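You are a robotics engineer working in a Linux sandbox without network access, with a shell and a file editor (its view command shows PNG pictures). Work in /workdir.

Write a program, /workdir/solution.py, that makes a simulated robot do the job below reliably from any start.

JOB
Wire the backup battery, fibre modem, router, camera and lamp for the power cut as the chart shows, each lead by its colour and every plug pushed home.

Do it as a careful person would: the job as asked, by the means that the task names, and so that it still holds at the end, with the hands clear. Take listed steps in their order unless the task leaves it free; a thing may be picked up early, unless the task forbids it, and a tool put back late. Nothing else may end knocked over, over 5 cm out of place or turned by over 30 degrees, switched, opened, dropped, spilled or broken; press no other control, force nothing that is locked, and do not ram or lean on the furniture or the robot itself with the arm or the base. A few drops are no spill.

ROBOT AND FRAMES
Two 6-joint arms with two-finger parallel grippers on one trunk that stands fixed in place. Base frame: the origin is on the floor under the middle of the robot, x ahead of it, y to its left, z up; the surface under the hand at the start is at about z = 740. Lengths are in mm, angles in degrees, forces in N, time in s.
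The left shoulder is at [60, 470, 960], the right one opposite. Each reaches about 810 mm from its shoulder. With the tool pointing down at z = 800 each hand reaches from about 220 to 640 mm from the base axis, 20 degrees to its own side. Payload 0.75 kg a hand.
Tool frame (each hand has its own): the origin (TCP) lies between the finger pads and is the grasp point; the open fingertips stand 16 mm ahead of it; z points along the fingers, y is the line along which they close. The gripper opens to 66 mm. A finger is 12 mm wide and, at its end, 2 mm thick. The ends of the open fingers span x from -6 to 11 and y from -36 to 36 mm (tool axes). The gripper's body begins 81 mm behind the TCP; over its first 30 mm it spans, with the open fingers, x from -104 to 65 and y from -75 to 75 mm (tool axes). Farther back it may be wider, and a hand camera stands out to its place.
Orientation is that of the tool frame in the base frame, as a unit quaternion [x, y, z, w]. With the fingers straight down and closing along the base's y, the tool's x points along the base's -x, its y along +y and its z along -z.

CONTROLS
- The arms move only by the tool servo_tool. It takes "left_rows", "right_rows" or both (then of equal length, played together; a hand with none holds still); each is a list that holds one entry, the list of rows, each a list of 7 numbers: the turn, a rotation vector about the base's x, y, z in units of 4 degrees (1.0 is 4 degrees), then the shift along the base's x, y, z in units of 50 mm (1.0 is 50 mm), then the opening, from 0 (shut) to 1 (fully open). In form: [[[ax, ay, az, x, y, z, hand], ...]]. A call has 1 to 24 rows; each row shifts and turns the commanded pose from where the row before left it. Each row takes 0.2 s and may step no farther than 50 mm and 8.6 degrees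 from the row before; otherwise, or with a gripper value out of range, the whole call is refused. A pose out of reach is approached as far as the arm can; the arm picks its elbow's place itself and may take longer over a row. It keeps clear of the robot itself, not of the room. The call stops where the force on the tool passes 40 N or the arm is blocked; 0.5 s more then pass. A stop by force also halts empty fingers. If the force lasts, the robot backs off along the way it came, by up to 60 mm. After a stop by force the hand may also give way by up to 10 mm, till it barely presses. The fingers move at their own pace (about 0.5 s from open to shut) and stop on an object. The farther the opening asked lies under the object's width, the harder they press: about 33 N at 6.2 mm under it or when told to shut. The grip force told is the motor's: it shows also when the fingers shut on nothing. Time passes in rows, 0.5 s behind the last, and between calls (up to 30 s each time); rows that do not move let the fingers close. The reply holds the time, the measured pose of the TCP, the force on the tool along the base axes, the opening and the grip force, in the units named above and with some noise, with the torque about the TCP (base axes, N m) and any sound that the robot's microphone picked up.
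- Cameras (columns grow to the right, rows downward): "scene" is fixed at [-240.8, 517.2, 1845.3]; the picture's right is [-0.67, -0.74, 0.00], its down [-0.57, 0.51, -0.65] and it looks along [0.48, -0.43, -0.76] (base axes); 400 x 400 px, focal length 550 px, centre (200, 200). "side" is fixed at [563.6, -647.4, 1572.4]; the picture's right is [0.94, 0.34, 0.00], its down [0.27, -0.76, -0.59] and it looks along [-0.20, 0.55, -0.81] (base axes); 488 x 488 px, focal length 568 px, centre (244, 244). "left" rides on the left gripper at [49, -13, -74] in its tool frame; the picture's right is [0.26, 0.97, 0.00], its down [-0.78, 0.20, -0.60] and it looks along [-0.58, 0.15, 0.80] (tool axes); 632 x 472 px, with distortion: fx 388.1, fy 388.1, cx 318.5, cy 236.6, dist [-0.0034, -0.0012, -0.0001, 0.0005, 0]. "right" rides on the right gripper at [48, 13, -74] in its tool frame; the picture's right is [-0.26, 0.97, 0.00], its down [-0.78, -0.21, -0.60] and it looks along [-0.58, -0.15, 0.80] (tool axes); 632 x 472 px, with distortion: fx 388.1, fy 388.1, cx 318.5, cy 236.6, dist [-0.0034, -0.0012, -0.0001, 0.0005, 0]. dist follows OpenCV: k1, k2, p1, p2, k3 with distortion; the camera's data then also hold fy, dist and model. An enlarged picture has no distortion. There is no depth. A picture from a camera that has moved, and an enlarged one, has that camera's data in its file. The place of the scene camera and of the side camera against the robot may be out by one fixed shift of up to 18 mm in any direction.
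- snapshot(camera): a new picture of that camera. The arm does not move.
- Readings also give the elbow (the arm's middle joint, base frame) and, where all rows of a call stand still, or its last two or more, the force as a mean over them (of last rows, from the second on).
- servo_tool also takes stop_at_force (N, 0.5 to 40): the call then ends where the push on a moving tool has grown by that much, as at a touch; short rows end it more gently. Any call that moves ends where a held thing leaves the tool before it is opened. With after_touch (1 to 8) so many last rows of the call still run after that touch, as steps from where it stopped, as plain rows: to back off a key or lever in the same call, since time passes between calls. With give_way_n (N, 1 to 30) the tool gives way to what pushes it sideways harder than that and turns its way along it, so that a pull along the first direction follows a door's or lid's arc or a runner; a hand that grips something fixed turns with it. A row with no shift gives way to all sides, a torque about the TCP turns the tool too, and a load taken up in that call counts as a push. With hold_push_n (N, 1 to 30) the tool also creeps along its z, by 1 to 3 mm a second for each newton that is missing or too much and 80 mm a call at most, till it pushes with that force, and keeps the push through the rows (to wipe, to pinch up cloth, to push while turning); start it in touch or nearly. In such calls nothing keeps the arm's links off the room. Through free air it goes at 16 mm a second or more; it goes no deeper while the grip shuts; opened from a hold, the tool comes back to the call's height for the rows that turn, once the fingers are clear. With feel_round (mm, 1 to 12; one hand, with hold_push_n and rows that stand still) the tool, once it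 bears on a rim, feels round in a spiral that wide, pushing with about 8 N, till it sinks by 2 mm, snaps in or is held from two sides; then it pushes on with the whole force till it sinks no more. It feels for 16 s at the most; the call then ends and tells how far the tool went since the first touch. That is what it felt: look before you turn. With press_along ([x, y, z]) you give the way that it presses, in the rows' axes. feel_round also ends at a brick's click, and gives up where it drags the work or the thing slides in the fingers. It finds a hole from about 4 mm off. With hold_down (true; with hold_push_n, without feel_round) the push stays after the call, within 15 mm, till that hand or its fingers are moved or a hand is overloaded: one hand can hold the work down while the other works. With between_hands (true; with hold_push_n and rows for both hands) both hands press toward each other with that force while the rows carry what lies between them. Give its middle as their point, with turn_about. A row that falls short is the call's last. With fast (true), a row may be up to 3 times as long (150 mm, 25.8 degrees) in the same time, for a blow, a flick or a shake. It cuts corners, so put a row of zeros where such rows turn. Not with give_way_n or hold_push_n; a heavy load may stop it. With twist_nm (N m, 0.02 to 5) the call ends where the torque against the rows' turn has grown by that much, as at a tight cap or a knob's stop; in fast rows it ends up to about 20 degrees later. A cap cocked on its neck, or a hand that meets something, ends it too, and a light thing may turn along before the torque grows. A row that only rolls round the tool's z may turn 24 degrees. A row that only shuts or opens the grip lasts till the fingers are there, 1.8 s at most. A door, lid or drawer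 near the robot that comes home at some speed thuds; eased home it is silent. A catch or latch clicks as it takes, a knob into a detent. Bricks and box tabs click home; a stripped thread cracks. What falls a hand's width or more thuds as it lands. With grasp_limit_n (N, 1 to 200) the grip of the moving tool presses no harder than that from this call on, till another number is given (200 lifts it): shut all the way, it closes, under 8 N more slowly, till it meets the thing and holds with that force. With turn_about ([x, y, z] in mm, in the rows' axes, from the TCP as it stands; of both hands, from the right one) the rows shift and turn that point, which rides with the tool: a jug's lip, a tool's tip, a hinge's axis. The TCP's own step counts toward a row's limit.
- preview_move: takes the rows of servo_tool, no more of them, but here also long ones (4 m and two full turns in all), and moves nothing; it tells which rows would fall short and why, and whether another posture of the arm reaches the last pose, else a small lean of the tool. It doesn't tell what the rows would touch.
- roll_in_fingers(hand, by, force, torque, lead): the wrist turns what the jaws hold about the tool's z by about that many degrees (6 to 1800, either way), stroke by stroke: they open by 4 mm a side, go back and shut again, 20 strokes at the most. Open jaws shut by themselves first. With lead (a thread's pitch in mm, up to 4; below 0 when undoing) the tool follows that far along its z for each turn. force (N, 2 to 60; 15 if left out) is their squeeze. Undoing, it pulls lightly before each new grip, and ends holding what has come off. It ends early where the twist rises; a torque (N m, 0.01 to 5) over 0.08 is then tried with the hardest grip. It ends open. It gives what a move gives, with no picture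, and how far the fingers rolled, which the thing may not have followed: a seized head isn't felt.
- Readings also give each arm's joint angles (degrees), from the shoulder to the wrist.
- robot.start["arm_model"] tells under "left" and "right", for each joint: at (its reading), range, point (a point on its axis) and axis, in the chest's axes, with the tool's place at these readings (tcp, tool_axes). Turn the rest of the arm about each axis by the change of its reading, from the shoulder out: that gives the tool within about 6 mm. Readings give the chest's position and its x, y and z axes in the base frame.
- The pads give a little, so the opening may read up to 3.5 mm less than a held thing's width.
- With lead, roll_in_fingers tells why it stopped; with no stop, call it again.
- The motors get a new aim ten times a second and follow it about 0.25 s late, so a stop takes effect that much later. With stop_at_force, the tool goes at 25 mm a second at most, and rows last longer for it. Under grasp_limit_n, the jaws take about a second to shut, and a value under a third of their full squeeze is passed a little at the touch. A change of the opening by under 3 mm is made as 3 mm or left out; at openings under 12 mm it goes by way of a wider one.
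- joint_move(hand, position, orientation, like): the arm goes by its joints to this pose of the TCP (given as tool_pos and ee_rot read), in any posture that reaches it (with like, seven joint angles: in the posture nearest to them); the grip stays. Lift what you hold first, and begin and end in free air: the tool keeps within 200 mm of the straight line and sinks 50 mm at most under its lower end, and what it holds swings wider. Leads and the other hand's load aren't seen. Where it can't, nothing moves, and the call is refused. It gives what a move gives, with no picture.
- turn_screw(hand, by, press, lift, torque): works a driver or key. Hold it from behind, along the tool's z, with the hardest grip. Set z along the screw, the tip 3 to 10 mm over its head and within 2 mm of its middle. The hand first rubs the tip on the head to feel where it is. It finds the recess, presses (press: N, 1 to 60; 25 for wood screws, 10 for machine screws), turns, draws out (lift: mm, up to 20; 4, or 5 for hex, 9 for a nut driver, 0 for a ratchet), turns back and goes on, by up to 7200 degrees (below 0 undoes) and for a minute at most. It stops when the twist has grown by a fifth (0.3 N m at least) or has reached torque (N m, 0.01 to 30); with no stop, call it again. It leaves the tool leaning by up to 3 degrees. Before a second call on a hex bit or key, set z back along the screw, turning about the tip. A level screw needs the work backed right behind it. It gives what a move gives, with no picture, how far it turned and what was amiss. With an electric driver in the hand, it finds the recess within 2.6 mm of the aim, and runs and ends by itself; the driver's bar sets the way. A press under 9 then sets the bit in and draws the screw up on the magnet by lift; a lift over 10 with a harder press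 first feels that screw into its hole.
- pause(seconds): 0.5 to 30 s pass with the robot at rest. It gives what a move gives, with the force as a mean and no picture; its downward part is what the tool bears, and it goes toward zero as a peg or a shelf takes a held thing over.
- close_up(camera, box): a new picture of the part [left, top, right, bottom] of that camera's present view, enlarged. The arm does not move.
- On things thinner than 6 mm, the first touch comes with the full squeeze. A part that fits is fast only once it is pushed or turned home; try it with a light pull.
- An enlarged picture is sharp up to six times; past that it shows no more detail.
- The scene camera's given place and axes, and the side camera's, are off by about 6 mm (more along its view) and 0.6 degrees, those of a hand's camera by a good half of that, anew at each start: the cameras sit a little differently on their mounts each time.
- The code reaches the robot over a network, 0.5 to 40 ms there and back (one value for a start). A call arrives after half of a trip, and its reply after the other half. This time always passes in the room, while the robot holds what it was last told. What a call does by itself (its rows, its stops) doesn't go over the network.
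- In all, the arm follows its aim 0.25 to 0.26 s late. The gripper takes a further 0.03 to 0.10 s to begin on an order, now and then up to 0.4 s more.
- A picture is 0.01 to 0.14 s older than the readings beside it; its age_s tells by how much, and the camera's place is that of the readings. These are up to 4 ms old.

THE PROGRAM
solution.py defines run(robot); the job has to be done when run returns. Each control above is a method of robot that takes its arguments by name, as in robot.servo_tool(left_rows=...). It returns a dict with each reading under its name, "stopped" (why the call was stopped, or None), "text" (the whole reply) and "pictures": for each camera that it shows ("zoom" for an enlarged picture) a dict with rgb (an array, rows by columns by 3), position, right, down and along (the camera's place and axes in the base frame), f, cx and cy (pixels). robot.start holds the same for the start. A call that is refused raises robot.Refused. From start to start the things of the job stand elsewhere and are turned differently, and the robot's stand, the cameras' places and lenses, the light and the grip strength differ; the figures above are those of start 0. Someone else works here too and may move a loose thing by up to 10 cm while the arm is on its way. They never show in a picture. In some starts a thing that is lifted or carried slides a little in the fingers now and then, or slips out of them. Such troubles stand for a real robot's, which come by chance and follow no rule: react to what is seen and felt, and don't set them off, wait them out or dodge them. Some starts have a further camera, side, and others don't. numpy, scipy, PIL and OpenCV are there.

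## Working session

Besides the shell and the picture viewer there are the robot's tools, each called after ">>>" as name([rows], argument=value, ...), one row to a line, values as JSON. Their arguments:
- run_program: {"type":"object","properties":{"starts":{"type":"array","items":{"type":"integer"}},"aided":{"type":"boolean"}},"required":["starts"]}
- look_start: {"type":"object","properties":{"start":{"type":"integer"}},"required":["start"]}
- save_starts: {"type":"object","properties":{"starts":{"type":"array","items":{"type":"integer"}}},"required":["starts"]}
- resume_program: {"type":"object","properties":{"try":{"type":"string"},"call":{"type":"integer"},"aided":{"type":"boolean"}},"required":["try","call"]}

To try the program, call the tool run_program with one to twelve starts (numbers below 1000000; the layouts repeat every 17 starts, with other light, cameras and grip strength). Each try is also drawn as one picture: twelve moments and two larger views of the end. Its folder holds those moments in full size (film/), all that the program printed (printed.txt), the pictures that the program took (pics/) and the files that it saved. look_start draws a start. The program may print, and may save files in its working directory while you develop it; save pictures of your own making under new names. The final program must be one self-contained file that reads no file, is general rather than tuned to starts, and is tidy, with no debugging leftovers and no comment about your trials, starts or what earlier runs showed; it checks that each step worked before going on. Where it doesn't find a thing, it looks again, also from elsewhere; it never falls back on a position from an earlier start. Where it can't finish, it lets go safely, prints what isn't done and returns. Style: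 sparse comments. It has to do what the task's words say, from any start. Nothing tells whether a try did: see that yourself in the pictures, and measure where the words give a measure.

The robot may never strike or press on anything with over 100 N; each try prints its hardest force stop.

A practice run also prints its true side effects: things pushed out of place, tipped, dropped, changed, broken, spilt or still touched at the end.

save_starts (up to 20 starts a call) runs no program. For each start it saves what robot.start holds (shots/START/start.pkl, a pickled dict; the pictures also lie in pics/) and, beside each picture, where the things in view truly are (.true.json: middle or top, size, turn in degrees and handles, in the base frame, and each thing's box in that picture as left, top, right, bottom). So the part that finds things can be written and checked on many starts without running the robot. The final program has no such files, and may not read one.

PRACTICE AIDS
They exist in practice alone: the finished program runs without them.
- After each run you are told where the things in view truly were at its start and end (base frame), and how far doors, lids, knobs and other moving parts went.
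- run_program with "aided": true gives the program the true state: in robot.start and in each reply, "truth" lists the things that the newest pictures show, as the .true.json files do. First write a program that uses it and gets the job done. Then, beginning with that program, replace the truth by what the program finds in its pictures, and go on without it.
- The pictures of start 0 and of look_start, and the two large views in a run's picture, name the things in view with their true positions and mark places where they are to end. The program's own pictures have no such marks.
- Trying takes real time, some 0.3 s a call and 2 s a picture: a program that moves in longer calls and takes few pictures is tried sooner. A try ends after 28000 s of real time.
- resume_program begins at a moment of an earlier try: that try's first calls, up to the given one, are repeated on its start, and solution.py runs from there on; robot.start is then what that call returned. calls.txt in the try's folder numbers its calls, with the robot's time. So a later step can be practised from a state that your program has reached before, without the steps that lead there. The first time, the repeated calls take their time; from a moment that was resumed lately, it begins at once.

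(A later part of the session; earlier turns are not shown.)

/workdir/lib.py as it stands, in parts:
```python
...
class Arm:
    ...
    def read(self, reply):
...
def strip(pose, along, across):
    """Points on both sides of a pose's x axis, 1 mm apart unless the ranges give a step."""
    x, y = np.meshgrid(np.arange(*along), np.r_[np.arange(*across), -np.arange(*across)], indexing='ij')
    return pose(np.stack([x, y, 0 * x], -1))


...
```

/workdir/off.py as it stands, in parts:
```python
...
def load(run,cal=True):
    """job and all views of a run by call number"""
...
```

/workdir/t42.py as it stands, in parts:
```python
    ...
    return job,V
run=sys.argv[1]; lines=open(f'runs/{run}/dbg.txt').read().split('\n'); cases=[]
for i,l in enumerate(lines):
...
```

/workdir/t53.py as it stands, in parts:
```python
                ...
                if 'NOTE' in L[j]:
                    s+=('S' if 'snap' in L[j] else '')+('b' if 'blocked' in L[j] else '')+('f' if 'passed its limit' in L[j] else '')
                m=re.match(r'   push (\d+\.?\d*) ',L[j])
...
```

```bash
cd /workdir; python3 sm.py 046 | cut -c1-210; python3 t53.py 046
```

```text
== 046_start66 w~wwyyr~rrb~bbg~g~ggB~BB t2301 calls 1115 gaps -1.4..0.7
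   488 BAC red c4 r 12,25,0;6 i99 p99 g10.4 h96 s0.3* F41 x12.9 RESYNC
== 046_start67 bb'by~yy'yr~rrw~wwg~g~ggB~BB t2408 calls 1143 gaps -1.3..1.5
   142 ROU bla c21 l 30,30,-15,0.3,0,6 RELAY i71 p82 g4.7
   353 ROU yel c78 l 31,20,-40,0.3,0,3 RELAY i75 ROLL 88 45
   457 BAC red c35 r 12,25,0;3 i86 p100 g10.8 h100 s0.6* F37 x12.4 RESYNC
   590 BAC whi c46 r 42,30,-15,0,0,6 LAY i87 p66 g2.5 DRAWN
== 046_start68 yyww'wb~bb^bb'bg~g'ggBBrr t2183 calls 1137 gaps -0.6..1.4
   251 CAM whi c11 r 12,30,15;6 RELAY i82 p99 g11.8
   461 ROU bla c35 l 12,25,0;6 UNPLUG i68 p68 g10.4 heard: pop pull-22 sh0.0 sh0.0 sh0.0 None:ROUTER12VNone
   522 BAC bla c5 r 12,25,0;6 i68 p67 g10.7 h100 s0.7* F29 x9.5 RESYNC
   589 ROU bla c24 l 42,10,0,0,0,3 RELAY i68 p53 g2.0
   731 BAC gre c31 r 31,30,-40,0.3,0,3 RELAY i90 ROLL -89 45 p100 g4.4
== 046_start69 yy'yyr~rrr'rrr^rrw~wwb~bbg~g~ggB~BB t3572 calls 1749 gaps -1.6..1.2
   152 ROU yel c75 l 31,30,30,0.3,0,3 RELAY i81 ROLL 83 -45
   155 ROU yel c34 l 9,25,0;3 i41 p82 g12.9 h99 !! 171 the yellow plug has slipped
   309 BAC red c2 r 12,25,0;6 i97 p100 g10.5 h100 s0.6 F45 x14.5 pull-13 h49 s0.3 F33 x13.7 pull-19 h100 !! 401 the red plug has slipped
    RESYNC sh0.0 sh0.0 sh0.0 None:BACKUP9VNone
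   490 BAC red c30 r 12,10,0,4.3,0,6 RELAY i95 p100 g10.2
   527 BAC red c9 r 9,30,0;6 i95 p100 g10.5 h100 s0.3 F45 x13.4 pull-22 h23 s0.5 F33 x13.4 pull-7 h31 s0.8 F16 x13.2 pull-16 h40 s0.8 F37 x13.0 pull-4 h30 s0.7 F3 x13.1 pull-7 h30 s0.8 F3 x13.3 pull-7 !! 712 th
    RESYNC sh0.0 sh0.0 sh0.0 None:BACKUP9VNone
   744 BAC red c9 l 12,35,0;6 i100 p100 g10.5 h100 s1.3 s1.2 s1.3 F45 x15.6 pull-13 h17 !! 816 the red plug has slipped
    RESYNC sh0.0 sh0.0 sh0.0 None:BACKUP9VNone
   847 FIB red c45 l 12,25,0;6 UNPLUG i0 p0 g10.5 heard: pop pull-19 sh0.0 sh0.0 sh0.0 None:FIBRE9VNone
   1184 BAC bla c52 r 30,30,0,0.3,0,6 LAY i59 p77 g5.8 DRAWN
   1235 BAC bla c12 r 12,25,0;6 i65 p83 g10.5 h100 s1.0 s0.9 s1.1* F25 x11.3 RESYNC
   1312 ROU bla c2 l 12,25,0;6 i88 p100 g10.5 h100 s0.4* F41 x10.7 RESYNC
== 046_start70 w~wwy~yyg~ggB~BBb~bbr~rr t2193 calls 1065 gaps -1.2..1.2
== 046_start71 y~yyb~bbg~ggw~w~wwr~r~rrw^wwBB t2642 calls 1309 gaps -1.1..0.8
   353 ROU bla c2 l 12,25,0;6 i92 p88 g10.7 h100 s0.8* F37 x11.2 RESYNC
   594 BAC whi c19 r 12,30,-15;6 LAY i75 p72 g16.5 !! 606 the right arm was held up: stopped in row 4 (right hand): 
    RESYNC
   788 FIB red c152 l 5,30,0;3 LAY i82 p79 g10.9 !! 800 the left arm was held up: stopped in row 5 (left hand): th
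    RESYNC
   826 BAC red c12 r 12,10,0;6 LAY i83 p100 g10.6 heard: pop sh0.0 sh0.1 sh0.0 None:CAMERA5VNone
   1008 BAC whi c21 r 12,25,0;6 UNPLUG i85 p85 g15.8 heard: pop pull-28 sh0.0 sh0.0 sh0.0 None:BACKUPUSBANone
== 046_start72 b~bb'bw~w~w~wwy~yyg~ggB~BBr~rr t2591 calls 1212 gaps -1.5..1.7
   213 BAC bla c40 r 12,10,0,4.3,0,6 RELAY i39 p60 g11.2
   357 BAC whi c18 r 12,10,0;6 LAY i83 !! 369 the right arm was held up: stopped in row 1 (right hand): 
    RESYNC
   709 BAC gre c26 r 12,30,0;6 LAY i89 p100 g15.7 DRAWN
== 046_start73 w~wwy~yyyb~bbbg~g~ggrrr'r^rrBB t3045 calls 1493 gaps -1.0..1.4
   355 ROU yel c13 l 9,25,0;3 i87 p100 g12.9 h33 !! 373 the yellow plug has slipped
   511 BAC bla c5 l 12,35,0;6 i91 p42 g10.4 h85 s0.3* F41 x14.8 RESYNC
   595 ROU bla c31 l 12,25,0;6 i46 p77 g10.4 h100 s0.5 F45 x18.6 pull-13 h18 !! 653 the black plug has slipped
    RESYNC sh0.0 sh0.0 sh0.1 None:ROUTER12VNone
   686 ROU bla c9 l 9,30,0;6 i63 p89 g10.6 h100 s0.4* F41 x14.3 RESYNC
   957 FIB red c2 l 12,25,0;6 i92 p100 g10.4 h91 s0.1 F45 x14.2 pull-31 h100 !! 1019 the red plug has slipped
    sh0.0 sh0.0 sh0.0 None:FIBRE9VNone
   1052 FIB red c32 l 9,25,0;6 i98 p100 g10.6 DRAWN h95 s0.6* F33 x10.9 !! 1119 there is no room to take the red plug
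    !! 1134 no loose plug can be taken
   1153 BAC red c24 r 12,-10,0,4.3,0,6 RELAY i100 p100 g10.3
   1187 FIB red c46 l 12,25,0;6 UNPLUG i100 p100 g10.6 heard: pop pull-28 sh0.0 sh0.0 sh0.0 None:FIBRE9VNone
   1248 BAC red c8 l 9,25,0;6 i87 p99 g10.6 h100 s0.7* F25 x10.5 RESYNC
== 046_start74 w~wwg~ggy~yyb~bb^bb^bb'bB~BB'BB'B'B^BB'B t2926 calls 1355 gaps -1.0..1.7
   134 BAC whi c2 r 12,25,0;6 i82 p100 g16.0 h90 s0.1 F12 x1.6 pull-4 h91 s0.2* F16 x9.4
   212 CAM whi c6 r 12,20,0;6 i82 p100 g12.0 h100 s0.6 F12 x-0.8 pull-4 h94 s0.7* F12 x4.5
   714 BAC bla c23 r 12,25,0;6 UNPLUG i92 p92 g10.8 heard: pop pull-19 sh0.1 sh0.0 sh0.0 None:BACKUP12VNone
   829 BAC bla c29 r 12,25,0;6 UNPLUG i97 p97 g10.8 heard: pop pull-22 sh0.0 sh0.0 sh0.0 None:BACKUP12VNone
   956 ROU bla c45 l 42,10,0,0,180,6 RELAY i56 p76 g0.0 !! 967 the fingers did not shut on the sides of the black plug
   989 ROU bla c24 l 12,25,0;6 i73 p68 g10.4 DRAWN h90 s0.7* F25 x11.2 RESYNC
   1102 CAM blu c166 r 31,30,-20,0.3,0,3 RELAY i100 ROLL -74 45 p90 g5.6
   1195 CAM blu c15 r 5,10,0;3 RELAY i83 !! 1197 there is no room to take the blue plug
    !! 1214 there is no room to take the blue plug
   1231 CAM blu c27 r 5,10,0;3 RELAY i81 !! 1233 there is no room to take the blue plug
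   1248 ROU blu c10 r 12,35,0;6 UNPLUG i85 p85 g12.8 heard: pop pull-22 sh0.0 sh0.0 sh0.0 None:ROUTERLANNone
   1313 CAM blu c28 r 31,20,-20,0.3,0,6 RELAY i100 ROLL -75 45 p100 g5.2
   1353 ROU blu c10 r 12,30,0;3 i91 ROLL 45 None
   Traceback (most recent call last):
   File "solution.py", line 1893, in run
   File "solution.py", line 1768, in run
   File "solution.py", line 1742, in wire
   File "solution.py", line 1709, in next_step
   File "solution.py", line 1695, in take
   File "solution.py", line 1426, in revise
   File "solution.py", line 1254, in revised
   File "solution.py", line 1091, in direct
   File "solution.py", line 1054, in twists
   File "solution.py", line 217, in long_way_round
   TypeError: unsupported operand type(s) for +: 'float' and 'NoneType'
== 046_start75 yyyr~rrw~wwb~bbg~g~ggb~bb^bb^bbBB t3333 calls 1657 gaps -1.3..1.3
   142 ROU yel c2 l 12,25,0;6 i74 p86 g12.8 h93 !! 158 the yellow plug has slipped
   344 BAC red c14 r 12,25,0;3 i86 p100 g10.7 h93 s1.2 s0.1* F29 x11.8 RESYNC
   629 BAC bla c10 r 12,25,0;6 i60 p84 g10.7 h100 s0.5* F25 x10.4 RESYNC
   690 ROU bla c2 l 12,25,0;6 i61 p71 g10.4 h100 s0.7* F29 x10.7 RESYNC
   753 BAC gre c157 r 18,30,0;6 LAY i75 p92 g15.7 DRAWN !! 767 the right arm was held up: stopped in row 4 (right hand): 
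    held-up RESYNC !! 778 the right arm was held up: stopped in row 4 (right hand): 
    heard: pop RESYNC
   797 BAC gre c17 r 12,10,0;6 LAY i81 p100 g15.7 YAWCAMERA5V:-10 sh0.0 sh0.0 sh0.0 None:BACKUP12VNone OUT2.4 p73 g10.4 heard: pop F37 x15.2 pull-19 h42 s0.4 F25 x14.3 pull-7 h30 s0.2 F45 x10.6 pull-7 h32 s1.0 
    RESYNC sh0.0 sh0.0 sh0.0 None:ROUTER12VNone
   1241 BAC bla c19 r 12,25,0;6 UNPLUG i99 p99 g10.7 heard: pop pull-19 sh0.0 sh0.0 sh0.0 None:BACKUP12VNone
   1355 ROU bla c33 l 12,30,0;6 UNPLUG i71 p71 g10.7 heard: pop pull-22 sh0.0 sh0.0 sh0.1 None:ROUTER12VNone
   1596 ROU blu c5 l 12,25,0;6 i86 p100 g12.8 h94 s0.7* F12 x12.8 YAWCAMERA5V:-11
== 046_start76 yywwwb~bbr~r'rrg~g'g'ggBB'B^B'B'BB~B'B~B'B'BB'B t2997 calls 1481 gaps -1.2..1.1
   260 CAM whi c2 r 12,25,0;6 i87 p100 g11.9 h92 !! 276 the white plug has slipped
   408 BAC bla c8 r 12,25,0;6 i60 p78 g10.5 h100 s0.5* F29 x11.2 RESYNC
   579 BAC red c22 r 42,10,0,0,0,6 RELAY i88 p100 g1.7
   617 BAC red c2 r 12,25,0;6 i98 p100 g10.5 h100 s1.4 s0.5* F29 x9.0 RESYNC
   746 BAC gre c43 r 42,10,0,0,0,6 LAY i83 p79 g2.0 DRAWN
   796 BAC gre c33 r 31,20,40,0.3,0,3 RELAY i80 ROLL -88 -45 p93 g2.7
   838 BAC gre c23 r 30,10,0,0.3,0,6 RELAY i84 ROLL 43 0
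   954 ROU blu c18 l 12,25,0;6 i84 p100 g12.9 h91 s0.5* F12 x13.8 !! 1008 there is no room to take the blue plug
    !! 1026 there is no room to take the blue plug
   1044 CAM blu c20 r 5,30,0,0.7,180,6 RELAY i77 p68 g12.9
   1080 ROU blu c47 l 12,25,0;6 UNPLUG i68 p68 g12.9 heard: pop pull-25 sh0.0 sh0.0 sh0.0 None:ROUTERLANNone
   1140 ROU blu c53 l 31,20,40,0.3,0,3 RELAY i82 ROLL 88 -45 !! 1142 the blue plug is not where it was
   1160 ROU blu c57 l 31,30,40,0.3,0,3 RELAY i79 ROLL 88 -45 !! 1162 the blue plug is not where it was
   1179 CAM blu c8 r 9,25,0;6 i78 p66 g10.9 !! 1191 the fingers did not shut on the sides of the blue plug
   1213 CAM blu c31 r 31,20,30,0.3,0,6 RELAY i59 ROLL 86 -45 !! 1224 the right arm was held up: stopped in row 2 (right hand):
    RESYNC
   1268 CAM blu c43 r 31,20,30,0.3,0,6 RELAY i62 ROLL 85 -45 p86 g5.8
   1309 CAM blu c37 r 31,40,-20,0.3,0,6 RELAY i75 ROLL -64 44
   1311 CAM blu c23 r 16,15,0;3 i83 ROLL 58 None p99 g12.9 h87 s0.2* F18 x12.3
   1371 ROU blu c62 l 31,20,40,0.3,0,3 RELAY i81 ROLL 89 -45 p50 g2.7
== 046_start77 yyb~bbbw~wwr~rr'rg~g~ggBB t2563 calls 1297 gaps -1.4..1.6
   322 ROU bla c5 l 12,25,0;3 i49 p74 g10.5 h100 s0.3 F45 x10.2 pull-22 h100 s0.2 F45 x9.3 pull-16 h100 s0.6 F45 x15.2 pull-13 h39 s0.8 F41 x14.1 pull-7 h30 !! 500 the black plug has slipped
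    RESYNC sh0.0 sh0.1 sh0.1 None:ROUTER12VNone
   807 FIB red c2 l 12,25,0;6 i99 p100 g10.8 h98 s0.2* F45 x14.1 RESYNC
   879 BAC red c19 l 42,10,0,0,0,6 RELAY i96 p100 g2.0
66 F9Vl:20/23!S! B9Vr:20/19b!b!b!b!Sb! R12Vl:18/24S B12Vr:18/25S
67 R12Vl:18/21S B9Vr:20/29b!b!b!Sf! F9Vl:20/25!!S! BUSBAr:20/19S
68 R12Vl:20/29S! B12Vr:20/28b!Sb! R12Vl:18/20S RLANl:20/28S CLANr:20/24S F9Vl:20/25!!!S!
69 B9Vr:20/29b!b!b!b!b!b! B9Vr:20/23b!b!b! F9Vl:18/21S B9Vr:20/34b!b!b!b!b!b! B9Vr:20/24b!b!b! B9Vr:20/26b!b!b!b! B9Vl:20/18b!b!b!b!b!b! F9Vl:20/24!!S! B12Vr:20/24Sb! R12Vl:20/21!b!b!b!Sb!
70 B9Vr:18/22S F9Vl:20/22S
71 RWANl:20/24S B12Vr:20/25S! R12Vl:20/28b!b!b!Sb! BUSBBr:18/20S L5Vr:18/14S BUSBAr:20/24S B9Vr:18/28S F9Vl:20/21S! BUSBAr:20/21S
72 R12Vl:18/23S B12Vr:20/28S F9Vl:20/25S!
73 B12Vl:20/23b!b!b!b!Sb! R12Vl:20/21!!!!b!b! R12Vl:20/24!!!!Sf! F9Vl:20/19!!!!!! F9Vl:20/19!!S! B9Vl:20/21Sb! F9Vl:20/22!!!S!
74 B12Vr:18/21S B12Vr:20/21S B12Vr:20/26S! R12Vl:20/31Sb!
75 B9Vr:20/34b!Sb! B12Vr:20/28Sb! R12Vl:20/28!Sb! BUSBBr:20/25! BUSBBr:20/33f!b!f!b!f!f! BUSBBr:20/30!f!b!f!b!b! B12Vr:20/22S R12Vl:20/30S R12Vl:18/23S B12Vr:20/25S
76 B12Vr:20/28b!Sb! R12Vl:20/30S! B9Vr:20/31b!Sb! F9Vl:20/19S CLANr:18/23S
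77 B12Vr:18/25S R12Vl:20/27!!b!b!b!f! R12Vl:20/25!!b!b!b!b! R12Vl:20/28!!b!f!f!b! R12Vl:20/29!!!b!b! R12Vl:20/26!S! F9Vl:20/25!!!!f!S! B9Vl:18/22S
```

```bash
cd /workdir; cat > pp.py <<'EOF'
import sys,re
# pp.py RUN:call ...  pushes after a PLAN call
for a in sys.argv[1:]:
    run,c=a.split(':'); import glob; run=glob.glob(f'runs/*{run}')[-1] if 'start' not in run else 'runs/'+run
    L=open(f'{run}/dbg.txt').read().split('\n'); i=next(k for k,l in enumerate(L) if l.startswith(f'PLAN {c} '))
    print('==',a); n=0
    for l in L[i+1:]:
        if l.startswith('PLAN'): break
        t=l.strip()
        if t.startswith('held'):
            n+=1; print(re.sub(r' +',' ',t))
            if n>1: break
        elif t.startswith('push') and not t.startswith(('push -','push 3 ','push 7 ','push 14','push 18')) or t.startswith('grip'): print(re.sub(r' +',' ',t))
        elif 'NOTE' in t: print('   ','S'*('snap' in t)+'b'*('blocked' in t)+'f'*('passed its' in t),end=' ')
EOF
python3 pp.py 046_start69:309 046_start73:957 046_start77:322 046_start73:595 046_start66:488
```

```text
== 046_start69:309
grip 10.5 12
held 1.0 [-0. 0.34 0.55] [-0.03 -1.6 0.47]
push 5 [3.35 0.54 0.69] [0.06 0.09 0.05] [-9.5 -4.1 0.8] 10.5
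push 9 [4.67 0.81 0.75] [ 0.04 -0.24 0.36] [-12.8 -2.9 0.8] 10.5
push 12 [5.4 0.92 0.88] [ 0.07 -0.33 0.4 ] [-13.1 1.2 0.3] 10.5
push 16 [6.36 0.96 0.62] [-0.36 -0.24 0.67] [-20.2 -2.6 0.3] 10.5
push 20 [7.12 1.32 0.44] [-0.53 -0.27 0.98] [-26.8 -10.2 1.1] 10.5
    b push 25 [7.18 0.36 0.65] [-0.66 -0.38 0.81] [-3.9 -6.3 -0.5] 10.5
    b push 29 [7.25 0.22 0.84] [-0.66 -0.38 0.62] [-3.4 -7.2 0.4] 10.5
    b push 33 [7.88 0.28 1.4 ] [-0.72 -0.56 0.83] [-4.3 -7.3 -2. ] 10.5
    b push 37 [8.9 0.34 1.75] [-0.88 -0.92 1.03] [ -5.6 -10.6 -0.8] 10.5
    b push 41 [11.72 0.26 3.22] [-0.45 -1.2 1.1 ] [-4. -7.6 -2.7] 10.5
    b push 45 [14.48 0.45 4.37] [-0.77 -1.21 0.64] [ -7.2 -10.9 -1.8] 10.5
push 0 [14.55 0.32 4.15] [-0.64 -0.6 0.29] [ -9. -11.7 0.7] 10.2
held 0.49 [-3.2 0.59 -0.73] [-0.16 -0.54 0.03]
== 046_start73:957
grip 10.4 12
held 0.91 [ 0.2 -0.22 -0.34] [-0.03 1.69 -0.41]
push 5 [ 3.64 -0.51 0.23] [ 0.27 -0.1 -0.17] [-8.9 0.6 0. ] 10.4
push 9 [ 4.4 -0.59 0.42] [ 0.23 -0.09 -0.14] [-10.8 -0.6 0.2] 10.4
push 12 [ 4.7 -0.58 0.41] [ 0.22 -0.09 -0.16] [-15.1 1.7 -1.5] 10.4
push 16 [ 5.93 -0.71 0. ] [ 0.1 -0.12 -0.26] [-21.9 0.5 -0.8] 10.4
push 20 [ 6.94 -0.88 0.01] [ 0.31 -0.08 -0.13] [-18.8 -2.1 -2. ] 10.4
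push 25 [ 7.87 -0.61 0.16] [ 0.28 -0.18 -0.37] [-15.2 -0.2 1.2] 10.4
push 29 [ 8.06 -0.6 0.12] [ 0.26 -0.12 -0.25] [-15.3 1.4 0.1] 10.4
push 33 [ 8.89 -0.45 0.44] [ 0.31 -0.27 -0.34] [-16.1 -1.2 -0.5] 10.4
push 37 [ 9.77 -0.67 1.12] [ 0.17 -0.45 -0.3 ] [-15.3 0.8 1.5] 10.4
push 41 [10.99 -0.56 1.07] [ 0.18 -0.37 -0.27] [-17.2 1.7 0.8] 10.3
push 45 [14.21 -0.35 3.02] [ 0.23 -0.84 -0.23] [-11.7 0.6 -2.8] 10.3
push 0 [14.17 -0.03 3.01] [ 0.19 -0.23 -0.07] [-8. 1.2 1.4] 10.3
held 1.0 [-5.14 -0.39 1.16] [ 0.6 -12.6 -0.63]
== 046_start77:322
grip 10.5 12
held 1.0 [ 0.89 -0.1 -0.01] [-0.09 1.76 -0.71]
push 5 [ 4.41 -0.11 0.49] [ 0.01 -0.07 -0.07] [-6.4 -1. 2.1] 10.5
push 9 [ 4.86 -0.08 0.52] [ 0.16 0.07 -0.28] [-15.7 4.3 1.7] 10.5
push 12 [6.02 0.07 0.36] [ 0.08 -0.01 -0.27] [-13.9 -0.3 1.8] 10.5
push 16 [6.49 0.14 0.36] [ 0.09 -0. -0.4 ] [-22.4 3.6 1.4] 10.5
push 20 [7.13 0.23 0.51] [ 0.22 -0.11 -0.49] [-27.3 2.2 1.4] 10.5
push 25 [ 7.44 -0.09 0.53] [ 0.16 0.02 -0.46] [-20.1 5. 2.1] 10.5
push 29 [7.63 0.03 0.43] [ 0.14 0.04 -0.28] [-15.8 1.8 4. ] 10.5
    b push 33 [ 7.45 -0.12 0.44] [ 0.42 0.04 -0.64] [-0.7 2.5 1.2] 10.5
    b push 37 [8.64 0.28 0.41] [ 0.61 -0.24 -0.6 ] [-2.1 2.8 -0.4] 10.5
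    b push 41 [9.67 0.1 0.7 ] [ 0.79 -0.46 -0.94] [-1.8 1.5 0. ] 10.5
    f push 45 [10.17 0.25 0.81] [ 0.84 -0.47 -1.04] [-1.3 2.2 0.3] 10.5
push 0 [10.13 0.32 0.7 ] [ 0.52 -0.23 -0.66] [-3.4 3.7 0.4] 10.5
held 1.0 [0.14 0.09 1.81] [ 0.1 -7.78 -0.07]
== 046_start73:595
grip 10.4 12
held 1.0 [ 1.22 -0.33 1.73] [ 0.17 -5.58 -2.15]
push 5 [ 3.48 -0.89 0.57] [ 0.32 0.12 -0.48] [-4.6 -0.7 -2.9] 10.4
push 9 [ 4.15 -1.12 0.37] [ 0.21 0.08 -0.47] [-10.4 -0.3 -2.3] 10.4
push 12 [ 4.9 -1.41 0.37] [ 0.19 -0.07 -0.51] [-16. 0.1 -5. ] 10.4
push 16 [ 5.6 -1.56 0.27] [ 0.32 -0.07 -0.73] [-14.8 -2.7 -3. ] 10.4
push 20 [ 5.89 -1.82 0.16] [ 0.28 -0.08 -0.63] [-20.7 -2.4 -2.6] 10.4
push 25 [ 5.92 -1.48 0.38] [ 0.27 -0.09 -0.68] [-9.1 -4.3 -0.3] 10.4
push 29 [ 6.33 -1.37 0.47] [ 0.32 -0.19 -0.62] [-13.3 -1. 2.6] 10.4
push 33 [ 6.64 -1.45 0.72] [ 0.34 -0.26 -0.73] [-14.3 -0.7 2.4] 10.4
push 37 [ 7.08 -1.31 1.2 ] [ 0.36 -0.4 -0.74] [-17.3 2.4 3.5] 10.4
    b push 41 [10.98 -0.94 3.43] [ 0.46 -1.34 -1.29] [-4.1 4.1 1.1] 10.4
    b push 45 [18.55 -0.51 7.58] [ 0.23 -2.05 -1.07] [-5.8 4.5 0.6] 10.3
push 0 [18.63 -0.35 6.39] [-0.38 -0.03 0.14] [-9.3 5.2 2.2] 10.6
held 0.18 [-0.18 -0.07 -0.13] [ 0. 1.03 -1.06]
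== 046_start66:488
grip 10.4 12
held 0.96 [ 0.67 0.46 -0.59] [-0.16 0.87 0.36]
push 5 [ 2.15 1.4 -0.14] [-0.02 0.24 0.35] [-4.9 3.1 1.8] 10.4
push 9 [ 4.09 1.52 -0.12] [-0.03 -0.21 0.6 ] [-13.1 -2.1 -1.2] 10.4
push 12 [ 4.2 1.95 -0.16] [-0.01 -0.11 0.82] [-17. -2.8 0.3] 10.4
push 16 [ 4.31 2.15 -0.15] [-0.01 -0.1 0.85] [-17.9 1.7 -0.6] 10.4
push 20 [ 4.86 2.63 -0.29] [ 0.13 -0.16 0.85] [-18.8 4.6 0.5] 10.4
    b push 25 [5.16 1.22 0.12] [-0.07 -0.28 0.93] [-2.3 -3.6 1.7] 10.4
    b push 29 [6.15 1.14 1.49] [-0.71 -0.34 0.74] [-0.9 -0.6 0.9] 10.4
    b push 33 [8.4 1.16 2.8 ] [-0.89 -0.57 0.74] [-1.7 -4.2 1.3] 10.3
    b push 37 [9.11 1.31 2.84] [-0.91 -0.63 0.84] [-4.7 -6.8 0.2] 10.4
    Sb push 41 [12.87 1.2 2.24] [-0.26 -1.43 1.36] [-3. -7.2 -1.3] 10.4
push 0 [12.67 1.03 2.01] [-0.5 -0.24 -0. ] [-7.1 -9. -1.2] 10.4
```

```bash
cd /workdir; for s in 69:309 77:322 73:957; do grep -A14 "^PLAN ${s#*:} " runs/046_start${s%:*}/dbg.txt | grep CHECK; done; tail -5 runs/046_start76/dbg.txt | cut -c1-200; cat > t54.py <<'EOF'
import glob,re
for d in sorted(glob.glob('runs/046_start*')):
    t=open(d+'/calls.txt').read().split('\n')
    print(d[-2:],t[200][:200]); break
EOF
python3 t54.py; cat > t55.py <<'EOF'
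import pickle,sys,numpy as np
for r in sys.argv[1:]:
    L=pickle.load(open(f'runs/{r}/log.pkl','rb'))
    g={s:[x[3][s+'_grasp_force'] for x in L['record'] if x[1]=='servo_tool' and 9<x[3][s+'_gripper_width']<11.5] for s in('left','right')}
    print(r,{s:(np.median(v).round(1) if v else None) for s,v in g.items()}); del L
EOF
timeout 500 python3 t55.py 046_start{66,69,70,73,77}
```

```text
CHECKPOINT 325
CHECKPOINT 340
CHECKPOINT 973
   fit 1478 v1 white usb-c 0.01 [-0.88 -0.   -0.   -0.    0.    0.01] 0
   gap 0.9876616653751245 CAMERA 5V 1
   fit 1480 v1 green usb-c 0.72 [-0.52  0.75  0.02 -0.15 -1.03 -1.42] 0
   gap 0.5228238401465594 LAMP 5V -1
time 2997.985868692398 1481
66 201 371.8 s servo_tool
046_start66 {'left': np.float64(33.0), 'right': np.float64(33.0)}
046_start69 {'left': np.float64(33.0), 'right': np.float64(33.0)}
046_start70 {'left': np.float64(33.1), 'right': np.float64(33.1)}
046_start73 {'left': np.float64(33.0), 'right': np.float64(0.3)}
046_start77 {'left': np.float64(33.0), 'right': np.float64(33.0)}
```

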